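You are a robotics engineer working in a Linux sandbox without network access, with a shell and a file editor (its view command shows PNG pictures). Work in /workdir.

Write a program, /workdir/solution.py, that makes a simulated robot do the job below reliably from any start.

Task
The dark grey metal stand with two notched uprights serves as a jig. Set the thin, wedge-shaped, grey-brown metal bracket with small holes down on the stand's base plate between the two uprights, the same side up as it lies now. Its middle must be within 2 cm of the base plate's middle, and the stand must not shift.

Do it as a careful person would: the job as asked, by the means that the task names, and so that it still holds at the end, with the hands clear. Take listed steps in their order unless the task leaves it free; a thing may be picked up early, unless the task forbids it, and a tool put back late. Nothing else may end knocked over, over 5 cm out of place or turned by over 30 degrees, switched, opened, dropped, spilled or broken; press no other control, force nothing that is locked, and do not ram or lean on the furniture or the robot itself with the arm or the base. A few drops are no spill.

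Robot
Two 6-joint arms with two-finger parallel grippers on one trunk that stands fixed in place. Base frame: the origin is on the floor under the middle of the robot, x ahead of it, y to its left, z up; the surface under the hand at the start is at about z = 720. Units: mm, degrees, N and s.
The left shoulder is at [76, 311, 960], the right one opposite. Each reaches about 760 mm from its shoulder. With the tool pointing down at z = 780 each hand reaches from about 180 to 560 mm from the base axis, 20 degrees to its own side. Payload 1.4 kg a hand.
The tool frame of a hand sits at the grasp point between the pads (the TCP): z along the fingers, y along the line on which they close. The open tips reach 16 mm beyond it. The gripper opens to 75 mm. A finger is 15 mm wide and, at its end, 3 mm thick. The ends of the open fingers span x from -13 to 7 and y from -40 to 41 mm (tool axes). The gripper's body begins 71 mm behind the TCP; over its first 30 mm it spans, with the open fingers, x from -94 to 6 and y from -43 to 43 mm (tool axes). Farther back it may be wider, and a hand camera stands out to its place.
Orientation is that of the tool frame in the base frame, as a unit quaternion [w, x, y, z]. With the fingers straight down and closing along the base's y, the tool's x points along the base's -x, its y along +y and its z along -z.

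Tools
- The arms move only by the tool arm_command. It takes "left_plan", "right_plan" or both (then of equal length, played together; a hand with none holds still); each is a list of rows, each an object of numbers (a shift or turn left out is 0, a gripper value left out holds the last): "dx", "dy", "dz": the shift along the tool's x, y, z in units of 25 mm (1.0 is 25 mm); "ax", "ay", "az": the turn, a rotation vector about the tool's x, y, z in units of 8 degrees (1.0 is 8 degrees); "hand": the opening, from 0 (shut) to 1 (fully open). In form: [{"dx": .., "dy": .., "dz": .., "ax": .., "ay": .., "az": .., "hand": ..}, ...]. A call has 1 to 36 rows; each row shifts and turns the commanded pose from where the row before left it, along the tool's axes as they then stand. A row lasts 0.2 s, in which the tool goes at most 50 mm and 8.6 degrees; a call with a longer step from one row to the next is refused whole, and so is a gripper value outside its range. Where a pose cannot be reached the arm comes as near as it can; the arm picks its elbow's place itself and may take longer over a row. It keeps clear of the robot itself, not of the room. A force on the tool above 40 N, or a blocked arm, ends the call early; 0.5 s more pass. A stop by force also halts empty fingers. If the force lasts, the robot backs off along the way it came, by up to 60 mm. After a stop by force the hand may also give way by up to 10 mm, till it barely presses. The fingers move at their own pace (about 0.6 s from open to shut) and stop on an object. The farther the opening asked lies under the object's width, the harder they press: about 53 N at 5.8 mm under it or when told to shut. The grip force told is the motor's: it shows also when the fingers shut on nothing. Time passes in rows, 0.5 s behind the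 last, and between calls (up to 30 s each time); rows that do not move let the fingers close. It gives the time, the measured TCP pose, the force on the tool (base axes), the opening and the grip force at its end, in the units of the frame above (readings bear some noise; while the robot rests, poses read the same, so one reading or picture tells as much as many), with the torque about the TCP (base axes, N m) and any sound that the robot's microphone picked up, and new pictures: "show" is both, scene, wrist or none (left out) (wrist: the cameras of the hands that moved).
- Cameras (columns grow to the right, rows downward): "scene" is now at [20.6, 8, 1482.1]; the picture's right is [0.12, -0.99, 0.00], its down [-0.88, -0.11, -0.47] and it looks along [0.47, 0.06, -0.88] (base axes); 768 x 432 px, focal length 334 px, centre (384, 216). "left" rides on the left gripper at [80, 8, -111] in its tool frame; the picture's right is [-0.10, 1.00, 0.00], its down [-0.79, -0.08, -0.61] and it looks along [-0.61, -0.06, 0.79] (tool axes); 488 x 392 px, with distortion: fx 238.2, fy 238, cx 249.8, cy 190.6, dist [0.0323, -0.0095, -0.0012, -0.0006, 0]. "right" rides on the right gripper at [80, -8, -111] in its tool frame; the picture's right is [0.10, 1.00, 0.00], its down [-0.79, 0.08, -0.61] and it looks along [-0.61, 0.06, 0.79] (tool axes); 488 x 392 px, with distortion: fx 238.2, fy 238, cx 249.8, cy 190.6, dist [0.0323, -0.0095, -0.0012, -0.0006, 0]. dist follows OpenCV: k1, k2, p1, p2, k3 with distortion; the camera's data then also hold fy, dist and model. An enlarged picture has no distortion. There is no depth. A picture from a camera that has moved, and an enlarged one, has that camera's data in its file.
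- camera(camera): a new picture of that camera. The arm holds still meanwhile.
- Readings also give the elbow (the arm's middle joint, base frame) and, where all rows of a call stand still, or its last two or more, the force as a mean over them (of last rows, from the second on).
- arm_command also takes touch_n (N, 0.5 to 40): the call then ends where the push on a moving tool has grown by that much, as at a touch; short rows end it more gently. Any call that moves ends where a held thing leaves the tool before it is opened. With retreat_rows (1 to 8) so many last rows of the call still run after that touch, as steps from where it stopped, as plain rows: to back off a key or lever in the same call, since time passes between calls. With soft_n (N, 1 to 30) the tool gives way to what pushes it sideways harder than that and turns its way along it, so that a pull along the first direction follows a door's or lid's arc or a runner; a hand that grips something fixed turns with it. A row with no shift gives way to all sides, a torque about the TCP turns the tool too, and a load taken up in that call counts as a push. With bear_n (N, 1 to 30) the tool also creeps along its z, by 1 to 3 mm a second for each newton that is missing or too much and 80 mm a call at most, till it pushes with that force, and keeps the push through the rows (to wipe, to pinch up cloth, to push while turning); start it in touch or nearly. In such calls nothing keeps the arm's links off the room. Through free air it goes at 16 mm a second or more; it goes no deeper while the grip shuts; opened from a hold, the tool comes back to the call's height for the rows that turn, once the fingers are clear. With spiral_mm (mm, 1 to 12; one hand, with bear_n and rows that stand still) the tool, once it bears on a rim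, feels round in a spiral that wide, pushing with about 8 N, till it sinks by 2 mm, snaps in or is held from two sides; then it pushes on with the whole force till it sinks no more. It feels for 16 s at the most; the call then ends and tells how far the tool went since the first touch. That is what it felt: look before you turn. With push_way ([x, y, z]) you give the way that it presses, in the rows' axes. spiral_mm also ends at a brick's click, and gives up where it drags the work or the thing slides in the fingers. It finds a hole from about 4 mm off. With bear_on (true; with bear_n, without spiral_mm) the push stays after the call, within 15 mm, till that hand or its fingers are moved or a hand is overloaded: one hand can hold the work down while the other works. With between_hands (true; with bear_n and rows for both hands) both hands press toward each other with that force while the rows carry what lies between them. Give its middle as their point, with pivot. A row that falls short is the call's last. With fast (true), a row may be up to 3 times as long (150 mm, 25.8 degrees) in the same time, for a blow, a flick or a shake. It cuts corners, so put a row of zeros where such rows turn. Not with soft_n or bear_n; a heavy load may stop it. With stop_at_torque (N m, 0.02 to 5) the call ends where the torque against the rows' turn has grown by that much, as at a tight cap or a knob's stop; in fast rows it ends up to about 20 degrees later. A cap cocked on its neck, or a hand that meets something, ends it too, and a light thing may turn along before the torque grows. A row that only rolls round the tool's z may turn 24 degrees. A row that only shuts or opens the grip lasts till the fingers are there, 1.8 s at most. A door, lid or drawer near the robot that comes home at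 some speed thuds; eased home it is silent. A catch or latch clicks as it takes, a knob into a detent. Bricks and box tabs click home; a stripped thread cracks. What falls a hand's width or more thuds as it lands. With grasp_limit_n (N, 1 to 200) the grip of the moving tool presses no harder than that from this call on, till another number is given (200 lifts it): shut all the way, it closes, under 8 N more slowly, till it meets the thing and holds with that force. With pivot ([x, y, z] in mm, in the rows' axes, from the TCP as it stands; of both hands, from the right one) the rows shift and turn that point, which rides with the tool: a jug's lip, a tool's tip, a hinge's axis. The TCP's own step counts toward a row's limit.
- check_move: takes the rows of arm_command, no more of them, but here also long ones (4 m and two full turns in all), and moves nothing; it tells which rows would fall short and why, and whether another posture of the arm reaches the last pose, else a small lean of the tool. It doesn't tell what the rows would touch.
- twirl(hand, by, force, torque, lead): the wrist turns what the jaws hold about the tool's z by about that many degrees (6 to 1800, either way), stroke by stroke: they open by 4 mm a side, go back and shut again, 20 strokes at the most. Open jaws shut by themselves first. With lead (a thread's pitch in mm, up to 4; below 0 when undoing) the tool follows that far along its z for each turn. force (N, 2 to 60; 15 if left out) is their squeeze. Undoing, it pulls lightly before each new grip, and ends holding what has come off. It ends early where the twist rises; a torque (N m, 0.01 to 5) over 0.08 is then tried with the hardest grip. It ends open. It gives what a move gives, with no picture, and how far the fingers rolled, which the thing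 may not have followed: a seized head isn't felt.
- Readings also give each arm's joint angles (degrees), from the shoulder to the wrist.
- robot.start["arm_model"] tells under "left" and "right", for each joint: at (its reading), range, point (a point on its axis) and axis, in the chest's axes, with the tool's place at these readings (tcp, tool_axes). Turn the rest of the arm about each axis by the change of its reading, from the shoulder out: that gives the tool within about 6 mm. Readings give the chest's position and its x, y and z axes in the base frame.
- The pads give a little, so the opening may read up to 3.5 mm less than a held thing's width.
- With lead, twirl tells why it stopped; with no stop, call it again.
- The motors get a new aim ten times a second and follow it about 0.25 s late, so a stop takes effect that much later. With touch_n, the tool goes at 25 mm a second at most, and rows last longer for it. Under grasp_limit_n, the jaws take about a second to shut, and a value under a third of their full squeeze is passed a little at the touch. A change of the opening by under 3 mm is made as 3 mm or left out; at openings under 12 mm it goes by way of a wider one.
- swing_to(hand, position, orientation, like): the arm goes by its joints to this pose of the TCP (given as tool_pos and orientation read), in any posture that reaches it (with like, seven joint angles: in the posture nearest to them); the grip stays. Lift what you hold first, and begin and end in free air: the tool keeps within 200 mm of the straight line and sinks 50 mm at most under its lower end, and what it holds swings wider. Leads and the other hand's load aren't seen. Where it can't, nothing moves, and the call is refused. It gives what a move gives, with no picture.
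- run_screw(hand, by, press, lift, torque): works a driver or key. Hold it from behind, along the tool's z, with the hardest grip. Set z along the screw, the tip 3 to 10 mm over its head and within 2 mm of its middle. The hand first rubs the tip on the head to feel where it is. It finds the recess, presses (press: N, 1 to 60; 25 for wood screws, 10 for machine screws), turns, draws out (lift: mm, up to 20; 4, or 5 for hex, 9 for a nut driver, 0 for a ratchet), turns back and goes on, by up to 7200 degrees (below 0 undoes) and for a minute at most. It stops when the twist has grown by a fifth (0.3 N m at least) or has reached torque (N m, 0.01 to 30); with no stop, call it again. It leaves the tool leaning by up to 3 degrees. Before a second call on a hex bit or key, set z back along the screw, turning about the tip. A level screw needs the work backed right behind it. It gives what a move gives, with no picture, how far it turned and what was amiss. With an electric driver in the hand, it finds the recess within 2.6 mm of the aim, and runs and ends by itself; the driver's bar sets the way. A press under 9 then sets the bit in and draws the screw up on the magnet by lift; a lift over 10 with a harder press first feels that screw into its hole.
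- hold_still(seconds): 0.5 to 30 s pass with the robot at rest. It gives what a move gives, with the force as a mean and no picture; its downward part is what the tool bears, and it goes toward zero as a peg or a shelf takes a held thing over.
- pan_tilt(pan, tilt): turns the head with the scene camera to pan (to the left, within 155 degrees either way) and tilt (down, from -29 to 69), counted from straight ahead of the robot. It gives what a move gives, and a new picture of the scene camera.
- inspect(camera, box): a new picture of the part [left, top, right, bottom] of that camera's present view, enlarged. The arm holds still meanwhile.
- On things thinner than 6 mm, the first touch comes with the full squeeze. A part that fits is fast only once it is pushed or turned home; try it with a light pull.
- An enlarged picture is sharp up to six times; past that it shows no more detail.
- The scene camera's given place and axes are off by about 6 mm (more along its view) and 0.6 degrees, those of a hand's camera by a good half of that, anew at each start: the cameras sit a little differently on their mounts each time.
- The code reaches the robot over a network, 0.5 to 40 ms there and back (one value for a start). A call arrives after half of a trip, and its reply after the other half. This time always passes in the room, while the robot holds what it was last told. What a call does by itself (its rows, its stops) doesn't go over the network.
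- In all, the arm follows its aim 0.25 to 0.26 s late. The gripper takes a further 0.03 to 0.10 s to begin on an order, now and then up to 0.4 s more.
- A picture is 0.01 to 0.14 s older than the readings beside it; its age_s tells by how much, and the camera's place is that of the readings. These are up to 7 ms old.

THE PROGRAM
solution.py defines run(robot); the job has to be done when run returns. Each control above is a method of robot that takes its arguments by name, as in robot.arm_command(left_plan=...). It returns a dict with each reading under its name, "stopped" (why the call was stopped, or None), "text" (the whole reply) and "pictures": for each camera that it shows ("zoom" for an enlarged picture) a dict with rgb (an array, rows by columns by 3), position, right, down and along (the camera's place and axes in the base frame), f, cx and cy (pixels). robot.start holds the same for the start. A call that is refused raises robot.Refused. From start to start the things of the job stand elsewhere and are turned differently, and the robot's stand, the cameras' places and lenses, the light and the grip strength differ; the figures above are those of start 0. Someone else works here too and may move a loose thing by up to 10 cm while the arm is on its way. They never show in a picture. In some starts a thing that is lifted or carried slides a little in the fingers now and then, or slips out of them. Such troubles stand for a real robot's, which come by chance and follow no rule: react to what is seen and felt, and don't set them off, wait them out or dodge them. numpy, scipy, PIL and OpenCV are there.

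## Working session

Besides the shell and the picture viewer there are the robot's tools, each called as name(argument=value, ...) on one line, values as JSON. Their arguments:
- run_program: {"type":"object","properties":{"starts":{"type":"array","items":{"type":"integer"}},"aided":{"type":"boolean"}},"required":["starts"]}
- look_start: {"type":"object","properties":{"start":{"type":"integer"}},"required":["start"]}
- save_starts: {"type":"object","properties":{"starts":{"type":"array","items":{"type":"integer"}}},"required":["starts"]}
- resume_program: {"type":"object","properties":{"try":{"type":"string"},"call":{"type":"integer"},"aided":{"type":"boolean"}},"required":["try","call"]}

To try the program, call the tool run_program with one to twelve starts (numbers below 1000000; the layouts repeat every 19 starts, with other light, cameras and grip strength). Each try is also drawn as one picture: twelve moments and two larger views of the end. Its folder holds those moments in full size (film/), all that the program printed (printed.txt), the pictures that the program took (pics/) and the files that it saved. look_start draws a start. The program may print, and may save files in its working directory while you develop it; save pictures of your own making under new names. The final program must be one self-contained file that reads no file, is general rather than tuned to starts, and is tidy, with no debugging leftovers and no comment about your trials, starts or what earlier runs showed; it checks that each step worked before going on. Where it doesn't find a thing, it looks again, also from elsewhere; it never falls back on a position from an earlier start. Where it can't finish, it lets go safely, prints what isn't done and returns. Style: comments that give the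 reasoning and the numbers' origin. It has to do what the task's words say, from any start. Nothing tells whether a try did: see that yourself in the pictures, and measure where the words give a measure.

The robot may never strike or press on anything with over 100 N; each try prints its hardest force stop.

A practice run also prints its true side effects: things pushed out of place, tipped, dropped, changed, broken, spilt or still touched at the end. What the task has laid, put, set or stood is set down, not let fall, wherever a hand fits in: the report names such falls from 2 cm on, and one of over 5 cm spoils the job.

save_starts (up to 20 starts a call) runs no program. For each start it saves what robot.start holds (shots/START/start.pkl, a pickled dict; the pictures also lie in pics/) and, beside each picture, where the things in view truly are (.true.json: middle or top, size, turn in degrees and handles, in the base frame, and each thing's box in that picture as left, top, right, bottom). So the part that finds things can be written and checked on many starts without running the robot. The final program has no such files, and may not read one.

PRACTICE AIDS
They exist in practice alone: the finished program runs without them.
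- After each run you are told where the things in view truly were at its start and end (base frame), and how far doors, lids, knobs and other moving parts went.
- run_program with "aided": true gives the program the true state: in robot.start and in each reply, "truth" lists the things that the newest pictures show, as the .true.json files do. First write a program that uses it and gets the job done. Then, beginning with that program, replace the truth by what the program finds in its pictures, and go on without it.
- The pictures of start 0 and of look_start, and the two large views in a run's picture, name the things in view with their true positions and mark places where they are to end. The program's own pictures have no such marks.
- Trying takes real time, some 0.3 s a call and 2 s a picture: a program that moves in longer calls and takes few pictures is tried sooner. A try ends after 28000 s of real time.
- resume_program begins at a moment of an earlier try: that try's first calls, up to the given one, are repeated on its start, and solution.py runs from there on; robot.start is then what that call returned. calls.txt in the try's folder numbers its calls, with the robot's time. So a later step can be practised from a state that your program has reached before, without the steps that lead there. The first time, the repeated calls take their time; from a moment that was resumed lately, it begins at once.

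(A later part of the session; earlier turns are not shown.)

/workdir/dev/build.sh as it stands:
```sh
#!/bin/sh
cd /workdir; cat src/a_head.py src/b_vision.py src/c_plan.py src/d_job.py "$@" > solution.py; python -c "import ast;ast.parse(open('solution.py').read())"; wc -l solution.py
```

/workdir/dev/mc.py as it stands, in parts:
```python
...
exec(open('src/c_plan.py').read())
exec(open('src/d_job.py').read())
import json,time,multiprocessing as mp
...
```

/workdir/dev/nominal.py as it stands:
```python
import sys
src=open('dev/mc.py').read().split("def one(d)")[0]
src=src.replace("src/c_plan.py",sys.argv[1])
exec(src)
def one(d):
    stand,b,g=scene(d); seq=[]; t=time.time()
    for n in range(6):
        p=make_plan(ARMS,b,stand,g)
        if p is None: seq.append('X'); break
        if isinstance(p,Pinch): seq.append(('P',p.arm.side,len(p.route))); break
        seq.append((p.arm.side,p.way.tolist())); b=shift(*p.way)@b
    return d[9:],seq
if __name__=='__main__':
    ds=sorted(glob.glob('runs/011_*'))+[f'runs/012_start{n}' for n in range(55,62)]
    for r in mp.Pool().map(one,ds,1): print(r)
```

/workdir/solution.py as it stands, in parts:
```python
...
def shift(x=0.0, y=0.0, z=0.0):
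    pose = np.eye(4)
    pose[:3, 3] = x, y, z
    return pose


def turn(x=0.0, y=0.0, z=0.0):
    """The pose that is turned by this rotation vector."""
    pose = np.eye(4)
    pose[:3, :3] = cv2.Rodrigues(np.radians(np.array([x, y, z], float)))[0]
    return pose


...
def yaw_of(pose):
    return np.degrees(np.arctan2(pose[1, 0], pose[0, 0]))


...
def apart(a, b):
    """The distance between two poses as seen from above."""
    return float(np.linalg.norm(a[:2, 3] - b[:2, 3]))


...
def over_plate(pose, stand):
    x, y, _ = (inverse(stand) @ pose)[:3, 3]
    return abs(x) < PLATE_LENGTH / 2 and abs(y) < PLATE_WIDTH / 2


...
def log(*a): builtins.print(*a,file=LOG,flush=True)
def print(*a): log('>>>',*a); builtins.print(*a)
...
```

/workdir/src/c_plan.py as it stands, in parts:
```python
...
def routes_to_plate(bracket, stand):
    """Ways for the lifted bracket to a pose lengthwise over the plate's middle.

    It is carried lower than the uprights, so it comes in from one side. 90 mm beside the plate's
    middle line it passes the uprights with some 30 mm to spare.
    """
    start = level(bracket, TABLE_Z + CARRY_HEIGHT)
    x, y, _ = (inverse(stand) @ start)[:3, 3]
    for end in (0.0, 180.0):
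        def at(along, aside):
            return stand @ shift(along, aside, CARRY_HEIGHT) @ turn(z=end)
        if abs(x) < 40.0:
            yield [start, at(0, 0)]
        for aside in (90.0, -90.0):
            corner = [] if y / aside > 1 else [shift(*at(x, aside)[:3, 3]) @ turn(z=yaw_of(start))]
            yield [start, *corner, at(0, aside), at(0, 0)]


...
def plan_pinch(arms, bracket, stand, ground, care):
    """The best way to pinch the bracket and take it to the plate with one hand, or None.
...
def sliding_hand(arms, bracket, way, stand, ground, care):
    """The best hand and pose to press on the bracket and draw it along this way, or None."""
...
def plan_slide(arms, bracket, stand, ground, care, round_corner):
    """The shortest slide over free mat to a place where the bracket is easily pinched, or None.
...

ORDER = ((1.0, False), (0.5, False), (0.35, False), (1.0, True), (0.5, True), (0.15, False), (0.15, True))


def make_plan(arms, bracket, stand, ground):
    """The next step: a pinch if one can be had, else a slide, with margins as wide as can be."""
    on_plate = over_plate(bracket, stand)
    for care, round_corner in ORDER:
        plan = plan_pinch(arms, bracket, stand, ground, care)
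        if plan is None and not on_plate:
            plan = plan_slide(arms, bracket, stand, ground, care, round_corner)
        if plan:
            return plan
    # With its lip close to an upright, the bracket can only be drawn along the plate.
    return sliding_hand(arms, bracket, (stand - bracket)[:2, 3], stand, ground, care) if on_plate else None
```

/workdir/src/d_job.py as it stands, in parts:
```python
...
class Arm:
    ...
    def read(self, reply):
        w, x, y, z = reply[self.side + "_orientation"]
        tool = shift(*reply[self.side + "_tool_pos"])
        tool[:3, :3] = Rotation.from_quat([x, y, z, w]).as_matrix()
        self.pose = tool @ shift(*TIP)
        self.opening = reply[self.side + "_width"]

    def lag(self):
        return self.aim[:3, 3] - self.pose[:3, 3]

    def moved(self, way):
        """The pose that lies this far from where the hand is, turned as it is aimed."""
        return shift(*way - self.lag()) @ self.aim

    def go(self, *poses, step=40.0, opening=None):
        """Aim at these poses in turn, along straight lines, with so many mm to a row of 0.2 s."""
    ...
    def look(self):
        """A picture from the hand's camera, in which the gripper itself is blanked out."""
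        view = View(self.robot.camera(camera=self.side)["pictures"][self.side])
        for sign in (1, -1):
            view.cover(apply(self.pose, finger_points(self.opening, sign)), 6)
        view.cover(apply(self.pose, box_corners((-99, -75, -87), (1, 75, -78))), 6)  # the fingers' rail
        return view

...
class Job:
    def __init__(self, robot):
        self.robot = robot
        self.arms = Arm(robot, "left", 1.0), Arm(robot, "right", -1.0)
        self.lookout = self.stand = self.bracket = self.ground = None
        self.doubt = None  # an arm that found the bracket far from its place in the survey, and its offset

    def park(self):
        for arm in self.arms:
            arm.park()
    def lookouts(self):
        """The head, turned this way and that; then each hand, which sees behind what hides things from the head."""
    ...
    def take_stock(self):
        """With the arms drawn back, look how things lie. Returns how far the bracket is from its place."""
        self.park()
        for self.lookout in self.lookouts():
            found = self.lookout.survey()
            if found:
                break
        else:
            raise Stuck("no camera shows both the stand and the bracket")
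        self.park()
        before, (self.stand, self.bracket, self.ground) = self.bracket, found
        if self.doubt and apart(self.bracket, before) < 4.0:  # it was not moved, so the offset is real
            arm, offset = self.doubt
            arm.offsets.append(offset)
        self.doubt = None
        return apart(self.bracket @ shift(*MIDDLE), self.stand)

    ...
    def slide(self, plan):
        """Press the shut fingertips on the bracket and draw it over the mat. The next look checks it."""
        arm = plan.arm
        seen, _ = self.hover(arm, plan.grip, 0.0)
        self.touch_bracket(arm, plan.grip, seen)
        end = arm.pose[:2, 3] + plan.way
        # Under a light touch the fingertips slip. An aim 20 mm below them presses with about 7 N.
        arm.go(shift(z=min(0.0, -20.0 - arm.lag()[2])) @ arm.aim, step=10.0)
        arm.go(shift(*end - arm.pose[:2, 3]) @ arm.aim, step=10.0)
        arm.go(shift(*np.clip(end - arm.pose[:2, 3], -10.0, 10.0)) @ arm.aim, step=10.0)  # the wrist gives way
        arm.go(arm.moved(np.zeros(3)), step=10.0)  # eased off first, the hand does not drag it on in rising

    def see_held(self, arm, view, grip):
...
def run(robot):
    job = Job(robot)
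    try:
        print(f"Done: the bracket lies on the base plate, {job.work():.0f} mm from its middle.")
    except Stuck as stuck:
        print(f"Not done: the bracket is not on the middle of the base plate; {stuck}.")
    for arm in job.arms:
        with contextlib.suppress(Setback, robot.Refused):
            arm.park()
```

run_program(starts=[867764,76020,57,697206,515162,318251])

```text
start 867764: the program ran to its end; ended at 76 s after 70 calls; force stops 0; side effects: none; picture: runs/032_start867764/film.png
truly, at the start (base frame, mm): bent shield plate middle [628.0, 93.0, 722.0], turned -135.0 degrees; soldering iron rest middle [501.0, -98.0, 753.0], turned -45.0 degrees; solder sucker plunger middle [553.0, -331.0, 730.0], slid to -0.0 (shut 0.0, open 36.0); solder sucker release button middle [589.0, -295.0, 743.0], slid to -0.0 (shut 0.0, open 3.0); red meter probe middle [493.0, -413.0, 727.0], turned -135.0 degrees; blue solder sucker middle [630.0, -253.0, 730.0], turned -135.0 degrees; black meter probe middle [521.0, -441.0, 727.0], turned -135.0 degrees; block battery middle [714.0, -276.0, 744.0], turned -125.0 degrees; small flux brush middle [726.0, -132.0, 724.0], turned -133.0 degrees; red test lead middle [544.0, -507.0, 725.0]
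truly, at the end (base frame, mm): bent shield plate middle [503.0, -98.0, 730.0], turned -134.0 degrees; soldering iron rest middle [501.0, -98.0, 753.0], turned -45.0 degrees; red meter probe middle [493.0, -413.0, 727.0], turned -135.0 degrees; black meter probe middle [521.0, -441.0, 727.0], turned -135.0 degrees; solder sucker plunger middle [553.0, -331.0, 730.0], slid to -0.0 (shut 0.0, open 36.0); red test lead middle [544.0, -507.0, 725.0]; blue solder sucker middle [630.0, -253.0, 730.0], turned -135.0 degrees
truly, parts that move: solder sucker plunger slides from 0 (shut) to 36 (open) mm: -0 at the start, -0 to -0 on the way, -0 at the end; solder sucker release button slides from 0 (shut) to 3 (open) mm: -0 at the start, -0 to -0 on the way, -0 at the end; red strip switch turns from -12 (shut) to 12 (open) degrees: -12 at the start, -12 to -12 on the way, -12 at the end; multimeter dial turns from 0 (shut) to 180 (open) degrees: 0 at the start, 0 to 0 on the way, 0 at the end
Looking again: the bracket lies 19 mm from where it was thought to be.
Done: the bracket lies on the base plate, 5 mm from its middle.

start 76020: the program ran to its end; ended at 102 s after 100 calls; force stops 0; side effects: none; picture: runs/032_start76020/film.png
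truly, at the start (base frame, mm): bent shield plate middle [657.0, 114.0, 722.0], turned -135.0 degrees; soldering iron rest middle [361.0, -144.0, 753.0], turned -45.0 degrees; solder sucker plunger middle [482.0, -331.0, 730.0], slid to -0.0 (shut 0.0, open 36.0); blue solder sucker middle [560.0, -253.0, 730.0], turned -135.0 degrees; red meter probe middle [422.0, -413.0, 727.0], turned -135.0 degrees; black meter probe middle [450.0, -441.0, 727.0], turned -135.0 degrees; small flux brush middle [655.0, -132.0, 724.0], turned -133.0 degrees
truly, at the end (base frame, mm): bent shield plate middle [364.0, -141.0, 730.0], turned -133.0 degrees; soldering iron rest middle [361.0, -144.0, 753.0], turned -45.0 degrees; red meter probe middle [422.0, -413.0, 727.0], turned -135.0 degrees; black meter probe middle [450.0, -441.0, 727.0], turned -135.0 degrees; solder sucker plunger middle [482.0, -331.0, 730.0], slid to -0.0 (shut 0.0, open 36.0); red test lead middle [473.0, -507.0, 725.0]; blue solder sucker middle [560.0, -253.0, 730.0], turned -135.0 degrees; black test lead middle [509.0, -524.0, 724.0]; multimeter dial middle [643.0, -402.0, 757.0], turned to 0.0 degrees (shut 0.0, open 180.0)
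truly, parts that move: solder sucker plunger slides from 0 (shut) to 36 (open) mm: -0 at the start, -0 to -0 on the way, -0 at the end; multimeter dial turns from 0 (shut) to 180 (open) degrees: 0 at the start, 0 to 0 on the way, 0 at the end; solder sucker release button slides from 0 (shut) to 3 (open) mm: -0 at the start, -0 to -0 on the way, -0 at the end; red strip switch turns from -12 (shut) to 12 (open) degrees: -12 at the start, -12 to -12 on the way, -12 at the end
Looking again: the bracket lies 28 mm from where it was thought to be.
Looking again: the bracket lies 21 mm from where it was thought to be.
Done: the bracket lies on the base plate, 8 mm from its middle.

start 57: the program ran to its end; ended at 112 s after 120 calls; force stops 0; side effects: none; picture: runs/032_start57/film.png
truly, at the start (base frame, mm): bent shield plate middle [626.0, 188.0, 722.0], turned -135.0 degrees; soldering iron rest middle [349.0, -160.0, 753.0], turned -45.0 degrees; solder sucker plunger middle [482.0, -260.0, 730.0], slid to -0.0 (shut 0.0, open 36.0); blue solder sucker middle [560.0, -183.0, 730.0], turned -135.0 degrees; red meter probe middle [422.0, -342.0, 727.0], turned -135.0 degrees; black meter probe middle [450.0, -370.0, 727.0], turned -135.0 degrees; block battery middle [644.0, -205.0, 744.0], turned -125.0 degrees; small flux brush middle [655.0, -61.0, 724.0], turned -133.0 degrees; red test lead middle [473.0, -437.0, 725.0]; flux tin lid middle [693.0, -99.0, 739.0], turned -135.0 degrees; multimeter dial middle [643.0, -332.0, 757.0], turned to 0.0 degrees (shut 0.0, open 180.0); tin of flux paste middle [693.0, -99.0, 730.0], turned -135.0 degrees
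truly, at the end (base frame, mm): bent shield plate middle [351.0, -158.0, 730.0], turned -140.0 degrees; soldering iron rest middle [349.0, -160.0, 753.0], turned -45.0 degrees; red meter probe middle [422.0, -342.0, 727.0], turned -135.0 degrees; black meter probe middle [450.0, -370.0, 727.0], turned -135.0 degrees; solder sucker plunger middle [482.0, -260.0, 730.0], slid to -0.0 (shut 0.0, open 36.0); red test lead middle [473.0, -437.0, 725.0]; solder sucker release button middle [518.0, -224.0, 743.0], slid to -0.0 (shut 0.0, open 3.0); black test lead middle [509.0, -454.0, 724.0]; blue solder sucker middle [560.0, -183.0, 730.0], turned -135.0 degrees; multimeter dial middle [643.0, -332.0, 757.0], turned to 0.0 degrees (shut 0.0, open 180.0)
truly, parts that move: solder sucker plunger slides from 0 (shut) to 36 (open) mm: -0 at the start, -0 to -0 on the way, -0 at the end; multimeter dial turns from 0 (shut) to 180 (open) degrees: 0 at the start, 0 to 0 on the way, 0 at the end; solder sucker release button slides from 0 (shut) to 3 (open) mm: -0 at the start, -0 to -0 on the way, -0 at the end
Looking again: the bracket lies 19 mm from where it was thought to be.
Done: the bracket lies on the base plate, 5 mm from its middle.

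start 697206: the program ran to its end; ended at 59 s after 62 calls; force stops 0; side effects: none; picture: runs/032_start697206/film.png
truly, at the start (base frame, mm): bent shield plate middle [657.0, 114.0, 722.0], turned -135.0 degrees; soldering iron rest middle [361.0, -144.0, 753.0], turned -45.0 degrees; solder sucker release button middle [518.0, -295.0, 743.0], slid to -0.0 (shut 0.0, open 3.0); solder sucker plunger middle [482.0, -331.0, 730.0], slid to -0.0 (shut 0.0, open 36.0); blue solder sucker middle [560.0, -253.0, 730.0], turned -135.0 degrees; red meter probe middle [422.0, -413.0, 727.0], turned -135.0 degrees; small flux brush middle [655.0, -132.0, 724.0], turned -133.0 degrees; block battery middle [643.0, -276.0, 744.0], turned -125.0 degrees; black meter probe middle [450.0, -441.0, 727.0], turned -135.0 degrees; flux tin lid middle [693.0, -170.0, 739.0], turned -135.0 degrees; tin of flux paste middle [693.0, -170.0, 730.0], turned -135.0 degrees; multimeter dial middle [643.0, -402.0, 757.0], turned to 0.0 degrees (shut 0.0, open 180.0); red test lead middle [473.0, -507.0, 725.0]; teal multimeter middle [651.0, -410.0, 741.0], turned -135.0 degrees; reel of solder wire middle [741.0, -300.0, 737.0], turned -135.0 degrees; black test lead middle [509.0, -525.0, 724.0]
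truly, at the end (base frame, mm): bent shield plate middle [363.0, -140.0, 730.0], turned -134.0 degrees; soldering iron rest middle [361.0, -144.0, 753.0], turned -45.0 degrees; red meter probe middle [422.0, -413.0, 727.0], turned -135.0 degrees; black meter probe middle [450.0, -441.0, 727.0], turned -135.0 degrees; solder sucker plunger middle [482.0, -331.0, 730.0], slid to -0.0 (shut 0.0, open 36.0); red test lead middle [473.0, -507.0, 725.0]; blue solder sucker middle [560.0, -253.0, 730.0], turned -135.0 degrees; black test lead middle [509.0, -525.0, 724.0]; multimeter dial middle [643.0, -402.0, 757.0], turned to 0.0 degrees (shut 0.0, open 180.0)
truly, parts that move: solder sucker release button slides from 0 (shut) to 3 (open) mm: -0 at the start, -0 to -0 on the way, -0 at the end; solder sucker plunger slides from 0 (shut) to 36 (open) mm: -0 at the start, -0 to -0 on the way, -0 at the end; multimeter dial turns from 0 (shut) to 180 (open) degrees: 0 at the start, 0 to 0 on the way, 0 at the end; red strip switch turns from -12 (shut) to 12 (open) degrees: -12 at the start, -12 to -12 on the way, -12 at the end
Done: the bracket lies on the base plate, 8 mm from its middle.

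start 515162: the program ran to its end; ended at 77 s after 69 calls; force stops 0; side effects: none; picture: runs/032_start515162/film.png
truly, at the start (base frame, mm): bent shield plate middle [628.0, 93.0, 722.0], turned -135.0 degrees; soldering iron rest middle [501.0, -98.0, 753.0], turned -45.0 degrees; solder sucker plunger middle [553.0, -331.0, 730.0], slid to -0.0 (shut 0.0, open 36.0); blue solder sucker middle [630.0, -253.0, 730.0], turned -135.0 degrees; red meter probe middle [493.0, -413.0, 727.0], turned -135.0 degrees; black meter probe middle [521.0, -441.0, 727.0], turned -135.0 degrees; block battery middle [714.0, -276.0, 744.0], turned -125.0 degrees; small flux brush middle [726.0, -132.0, 724.0], turned -133.0 degrees; flux tin lid middle [764.0, -170.0, 739.0], turned -135.0 degrees; red test lead middle [544.0, -507.0, 725.0]; tin of flux paste middle [764.0, -170.0, 730.0], turned -135.0 degrees
truly, at the end (base frame, mm): bent shield plate middle [505.0, -95.0, 730.0], turned -135.0 degrees; soldering iron rest middle [501.0, -98.0, 753.0], turned -45.0 degrees; red meter probe middle [493.0, -413.0, 727.0], turned -135.0 degrees; black meter probe middle [521.0, -441.0, 727.0], turned -135.0 degrees; solder sucker plunger middle [553.0, -331.0, 730.0], slid to -0.0 (shut 0.0, open 36.0); red test lead middle [544.0, -507.0, 725.0]; blue solder sucker middle [630.0, -253.0, 730.0], turned -135.0 degrees
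truly, parts that move: solder sucker plunger slides from 0 (shut) to 36 (open) mm: -0 at the start, -0 to -0 on the way, -0 at the end; solder sucker release button slides from 0 (shut) to 3 (open) mm: -0 at the start, -0 to -0 on the way, -0 at the end; red strip switch turns from -12 (shut) to 12 (open) degrees: -12 at the start, -12 to -12 on the way, -12 at the end; multimeter dial turns from 0 (shut) to 180 (open) degrees: 0 at the start, 0 to 0 on the way, 0 at the end
Looking again: the bracket lies 20 mm from where it was thought to be.
Done: the bracket lies on the base plate, 8 mm from its middle.

start 318251: the program ran to its end; ended at 57 s after 61 calls; force stops 0; side effects: none; picture: runs/032_start318251/film.png
truly, at the start (base frame, mm): bent shield plate middle [657.0, 114.0, 722.0], turned -135.0 degrees; soldering iron rest middle [361.0, -144.0, 753.0], turned -45.0 degrees; solder sucker plunger middle [482.0, -331.0, 730.0], slid to -0.0 (shut 0.0, open 36.0); blue solder sucker middle [560.0, -253.0, 730.0], turned -135.0 degrees; red meter probe middle [422.0, -413.0, 727.0], turned -135.0 degrees; black meter probe middle [450.0, -441.0, 727.0], turned -135.0 degrees; block battery middle [643.0, -276.0, 744.0], turned -125.0 degrees; small flux brush middle [655.0, -132.0, 724.0], turned -133.0 degrees; red test lead middle [473.0, -507.0, 725.0]; flux tin lid middle [693.0, -170.0, 739.0], turned -135.0 degrees; tin of flux paste middle [693.0, -170.0, 730.0], turned -135.0 degrees; teal multimeter middle [651.0, -410.0, 741.0], turned -135.0 degrees; black test lead middle [509.0, -525.0, 724.0]
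truly, at the end (base frame, mm): bent shield plate middle [359.0, -145.0, 730.0], turned -133.0 degrees; soldering iron rest middle [361.0, -144.0, 753.0], turned -45.0 degrees; red meter probe middle [422.0, -413.0, 727.0], turned -135.0 degrees; black meter probe middle [450.0, -441.0, 727.0], turned -135.0 degrees; solder sucker plunger middle [482.0, -331.0, 730.0], slid to -0.0 (shut 0.0, open 36.0); red test lead middle [473.0, -507.0, 725.0]; blue solder sucker middle [560.0, -253.0, 730.0], turned -135.0 degrees; black test lead middle [509.0, -525.0, 724.0]
truly, parts that move: solder sucker plunger slides from 0 (shut) to 36 (open) mm: -0 at the start, -0 to -0 on the way, -0 at the end; multimeter dial turns from 0 (shut) to 180 (open) degrees: 0 at the start, 0 to 0 on the way, 0 at the end; solder sucker release button slides from 0 (shut) to 3 (open) mm: -0 at the start, -0 to -0 on the way, -0 at the end; red strip switch turns from -12 (shut) to 12 (open) degrees: -12 at the start, -12 to -12 on the way, -12 at the end
Done: the bracket lies on the base plate, 2 mm from its middle.
```

```bash
cd /workdir; python dev/miss2.py 032 | cut -c1-130; grep -E "SURVEY|PLAN|>>>|offset" runs/032_start57/log.txt runs/032_start76020/log.txt -h | cut -c1-150; awk '/^SURVEY/{n++} n==1' runs/032_start57/log.txt | grep -A12 offset | cut -c1-100
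```

```text
032_start318251   l roll -90 tilt 35 37 lean -44 1.75 [ 2.9 -4.6  6.1] way [ -50. -150.] err [5.8 6.5] turn 0.0
032_start697206   l roll -90 tilt 35 36 lean -42 1.68 [ 1.6 -3.3 -0.1] way [ -60. -150.] err [2.9 4.3] turn 0.0
032_start57       l roll 0 tilt 15 18 lean -59 1.77 [ 5.4  5.8 -1.3] way [-20. -10.] err [ 5.8 -4.4] turn 0.0
032_start515162   l roll 0 tilt 35 36 lean -45 1.71 [ 0.8 -5.2  0.1] way [-60. -40.] err [3.2 3.1] turn -1.0
032_start57       l roll 0 tilt 35 38 lean -40 1.69 [3.3 2.1 0.7] way [-120. -110.] err [ 9.  -7.7] turn 0.0
032_start76020    l roll 0 tilt 35 37 lean -54 1.66 [ 1.6 -4.1 -4.1] way [-60.  30.] err [ 4.2 -2.8] turn 0.0
032_start867764   l roll 0 tilt 35 38 lean -48 1.71 [ 3.1 -5.  -0.2] way [-60. -50.] err [4.4 4.7] turn 0.0
032_start76020    l roll 90 tilt 35 38 lean -44 1.76 [ 2.7 -5.2  1.6] way [-90. -80.] err [4.1 0.2] turn 0.0
SURVEY scene [621.5 187.8 720. ] -135 [ 346.5 -162. ] -135 rel [-442.1  -49.8] 
PLAN ('Slide', ('left', 35, -56), array([-120, -110]))
    offset [ 7.6 -5.2 -3.9] miss [-1.5  3.6  0.1]
SURVEY scene [510.5  70.1 720. ] -135 [ 346.4 -162. ] -135 rel [-280.5  -46.1] 
PLAN ('Pinch', ('right', 35, -18), [array([511.,  70.]), array([607., -25.]), array([ 410., -225.]), array([ 346., -162.])])
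>>> Looking again: the bracket lies 19 mm from where it was thought to be.
SURVEY scene [510.4  70.3 720. ] -135 [ 346.2 -161.8] -135 rel [-280.6  -46. ] 
PLAN ('Slide', ('left', 15, -71), array([-20, -10]))
    offset [ 7.6  3.4 -2.2] miss [1.7 7.8 0.9]
SURVEY scene [496.2  55.9 720. ] -135 [ 346.2 -161.9] -135 rel [-260.4  -46.1] 
PLAN ('Pinch', ('right', 35, -18), [array([496.,  56.]), array([593., -40.]), array([ 410., -225.]), array([ 346., -162.])])
    offset [ 6.9 17.3  9.4] miss [-5.2 -0.5  1.5]
SURVEY scene [ 355.8 -159.   728. ] -139 [ 346.6 -162. ] -135 rel [-8.6  4.4] 
PLAN ('Pinch', ('right', 20, -18), [array([ 356., -159.]), array([ 347., -162.])])
    offset [ 8.  15.4  5.2] miss [-1.3 -0.8 -0.6]
SURVEY scene [ 347.7 -160.2  728. ] -139 [ 346.3 -161.6] -135 rel [-2.1  0. ] 
>>> Done: the bracket lies on the base plate, 5 mm from its middle.
SURVEY scene [635.9 116.8 720. ] -134 [ 343.1 -144.2] -134 rel [-391.3   26.7] 
PLAN ('Slide', ('left', 35, -62), array([-90, -80]))
>>> Looking again: the bracket lies 28 mm from where it was thought to be.
SURVEY scene [636.2 117.  720. ] -134 [ 343.3 -144. ] -134 rel [-391.4   26.7] 
PLAN ('Slide', ('left', 35, -152), array([-90, -80]))
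    offset [ 21.6 -10.6   6.8] miss [-1.8  5.5  1.9]
SURVEY scene [550.3  37.2 720. ] -134 [ 343.1 -144.2] -134 rel [-274.5   21.2] 
PLAN ('Pinch', ('right', 35, -18), [array([550.,  37.]), array([599., -11.]), array([ 407., -207.]), array([ 343., -144.])])
>>> Looking again: the bracket lies 21 mm from where it was thought to be.
SURVEY scene [550.5  37.4 720. ] -134 [ 343.3 -143.9] -134 rel [-274.5   21.2] 
PLAN ('Slide', ('left', 35, -73), array([-60,  30]))
    offset [23.2 -6.6  7.7] miss [-1.2 -1.1  5.9]
SURVEY scene [494.7  64.6 720. ] -134 [ 343.1 -144. ] -134 rel [-255.1  -37.6] 
PLAN ('Pinch', ('right', 35, -18), [array([495.,  65.]), array([586., -25.]), array([ 407., -207.]), array([ 343., -144.])])
    offset [18.7  7.7  2.5] miss [-6.2  0.2  0.8]
SURVEY scene [ 346.9 -140.9  728. ] -132 [ 343.  -144.1] -134 rel [-5.   0.5] 
>>> Done: the bracket lies on the base plate, 8 mm from its middle.
    offset [ 7.6 -5.2 -3.9] miss [-1.5  3.6  0.1]
  15.6 left 1 [631.9, 189.8, 735.9] [2.4, 0.5, 2.6] 0.0 
       lag [-12.7   0.6 -21.8] h 0
  19.5 left 17 [527.8, 75.6, 738.3] [4.6, -1.2, 2.2] 0.0 
       lag [-29.3   4.9 -24.5] h 3
  20.4 left 2 [519.7, 76.0, 738.1] [4.6, -0.8, 1.5] 0.0 
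       lag [-31.3   9.  -24.3] h 3
  21.9 left 5 [526.0, 71.8, 748.7] [-5.3, 2.1, 2.3] 0.0 
       lag [ -5.    3.9 -10.1] h 13
  24.0 left 8 [493.7, 70.6, 870.3] [4.7, -4.0, -0.2] 0.0 
       lag [-4.3  0.9  0.7] h 134
  26.5 left 10 [265.7, 338.6, 986.9] [1.1, -0.6, -1.4] 0.0 
       lag [-0.6  1.3 -0.9] h 251
```

```bash
cd /workdir; python - <<'E'
s=open('src/c_plan.py').read()
old=s[s.index('ORDER = ('):]
new='''def make_plan(arms, bracket, stand, ground):
    """The next step: a pinch if one can be had, else a slide, with margins as wide as can be.

    A way round a corner takes several slides at the end of the arms' reach, so it is tried late.
    """
    on_plate = over_plate(bracket, stand)
    for care, round_corner in ((1.0, False), (0.5, False), (0.35, False), (1.0, True), (0.5, True),
                               (0.15, False), (0.15, True)):
        plan = plan_pinch(arms, bracket, stand, ground, care)
        if plan is None and not on_plate:
            plan = plan_slide(arms, bracket, stand, ground, care, round_corner)
        if plan:
            return plan
    # With its lip close to an upright, the bracket can only be drawn along the plate.
    return sliding_hand(arms, bracket, (stand - bracket)[:2, 3], stand, ground, care) if on_plate else None
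'''
s=s.replace(old,new)
s=s.replace('''    It is carried lower than the uprights, so it comes in from one side. 90 mm beside the plate's
    middle line it passes the uprights with some 30 mm to spare.
''','''    It is carried lower than the uprights, so it comes in from one side. 90 mm beside the plate's
    middle line, or 160 mm along it, it passes the uprights with some 30 mm to spare.
''')
s=s.replace('''            corner = [] if y / aside > 1 else [shift(*at(x, aside)[:3, 3]) @ turn(z=yaw_of(start))]
            yield [start, *corner, at(0, aside), at(0, 0)]
''','''            corner = shift(*at(np.clip(x, -160.0, 160.0), aside)[:3, 3]) @ turn(z=yaw_of(start))
            yield [start, *([] if y / aside > 1 else [corner]), at(0, aside), at(0, 0)]
''')
open('src/c_plan.py','w').write(s)
s=open('src/d_job.py').read()
s=s.replace('''        arm.go(arm.moved(np.zeros(3)), step=10.0)  # eased off first, the hand does not drag it on in rising
''','''        arm.go(arm.moved(0.4 * arm.lag()), step=10.0)  # eased off first, the hand does not drag it on in rising
''')
s=s.replace('''        self.doubt = None  # an arm that found the bracket far from its place in the survey, and its offset
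''','''        self.doubt = None  # an arm that found the bracket far from its place in the survey, and its offset
        self.first_stands, self.stand_shift = {}, 0.0
''')
s=s.replace('''        for self.lookout in self.lookouts():
''','''        for number, self.lookout in enumerate(self.lookouts()):
''')
s=s.replace('''        self.doubt = None
        return apart(''','''        self.doubt = None
        if self.lookout.camera == "scene":  # turned the same way again, the head measures the same to a millimetre
            self.stand_shift = apart(self.first_stands.setdefault(number, self.stand), self.stand)
        return apart(''')
s=s.replace('''    for arm in job.arms:
        with contextlib''','''    if job.stand_shift > 3.0:
        print(f"Not as asked: the stand has shifted by {job.stand_shift:.0f} mm since the first look.")
    for arm in job.arms:
        with contextlib''')
open('src/d_job.py','w').write(s)
E
dev/build.sh; awk 'length>120' solution.py; python dev/nominal.py src/c_plan.py; timeout 520 python dev/mc.py 20 30 > /tmp/mc.txt; sed -n '/^Counter/,$p' /tmp/mc.txt
```

```text
969 solution.py
('start43', [('P', 'right', 3)])
('start44', [('P', 'right', 3)])
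('start45', [('P', 'right', 3)])
('start46', [('P', 'right', 3)])
('start47', [('left', [-20, -10]), ('P', 'right', 4)])
('start48', [('P', 'right', 3)])
('start49', [('left', [-10, -40]), ('P', 'right', 3)])
('start50', [('left', [-120, -70]), ('P', 'right', 4)])
('start51', [('P', 'right', 4)])
('start52', [('P', 'right', 3)])
('start53', [('left', [-60, -40]), ('P', 'right', 4)])
('start54', [('P', 'right', 4)])
('start55', [('right', [-50, 40]), ('P', 'right', 4)])
('start56', [('left', [-40, -20]), ('P', 'right', 3)])
('start57', [('left', [-110, -110]), ('P', 'right', 4)])
('start58', [('left', [-140, -50]), ('P', 'right', 4)])
('start59', [('left', [-70, -60]), ('P', 'right', 4)])
('start60', [('left', [-40, -80]), ('P', 'right', 3)])
('start61', [('P', 'right', 4)])
Counter({(False, 'sP'): 141, (False, 'P'): 98, (True, 'P'): 42, (False, 'ssP'): 39, (True, 'sP'): 34, (True, 'ssP'): 16, (False, 'X'): 4, (False, 'sssP'): 3, (True, 'X'): 2, (True, 'sssP'): 1})
max time [13.0, 31.6, 44.5, 47.2, 57.8]
('start53', False, 'X', 31.6, [690.0, 38.0], -143, [497.0, -97.0], [690.0, 38.0], -143)
('start54', False, 'X', 44.5, [686.0, -34.0], -140, [511.0, -174.0], [686.0, -34.0], -140)
('start54', False, 'X', 57.8, [685.0, 28.0], -138, [511.0, -174.0], [685.0, 28.0], -138)
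('start54', False, 'X', 47.2, [685.0, -5.0], -134, [511.0, -174.0], [685.0, -5.0], -134)
('start60', True, 'X', 13.0, [605.0, 117.0], -135, [532.0, -28.0], [605.0, 117.0], -135)
('start60', True, 'X', 7.4, [605.0, 117.0], -135, [579.0, -1.0], [605.0, 117.0], -135)
```

```bash
cd /workdir; cp src/c_plan.py old/c_plan_run033.py; cp src/d_job.py old/d_job_run033.py; grep -c "log(" solution.py; python - <<'E'
import random,glob
used={int(d.split('start')[1]) for d in glob.glob('runs/*_start*')}|set(range(70))
random.seed(33)
lay=list(range(19))+[15,15,1,1,0]; random.shuffle(lay)
out=[]
for l in lay:
    while True:
        n=random.randrange(1000,52000)*19+l
        if n not in used: break
    out.append(n)
print(out[:12],[n%19 for n in out[:12]]); print(out[12:],[n%19 for n in out[12:]])
E
```

```text
1
[664301, 636731, 84494, 944268, 775542, 935267, 862260, 549626, 368240, 416796, 710842, 971261] [4, 3, 1, 6, 0, 11, 2, 13, 1, 12, 14, 0]
[867422, 324833, 165006, 88750, 416610, 373196, 284673, 101468, 952667, 474559, 172373, 832750] [15, 9, 10, 1, 16, 17, 15, 8, 7, 15, 5, 18]
```

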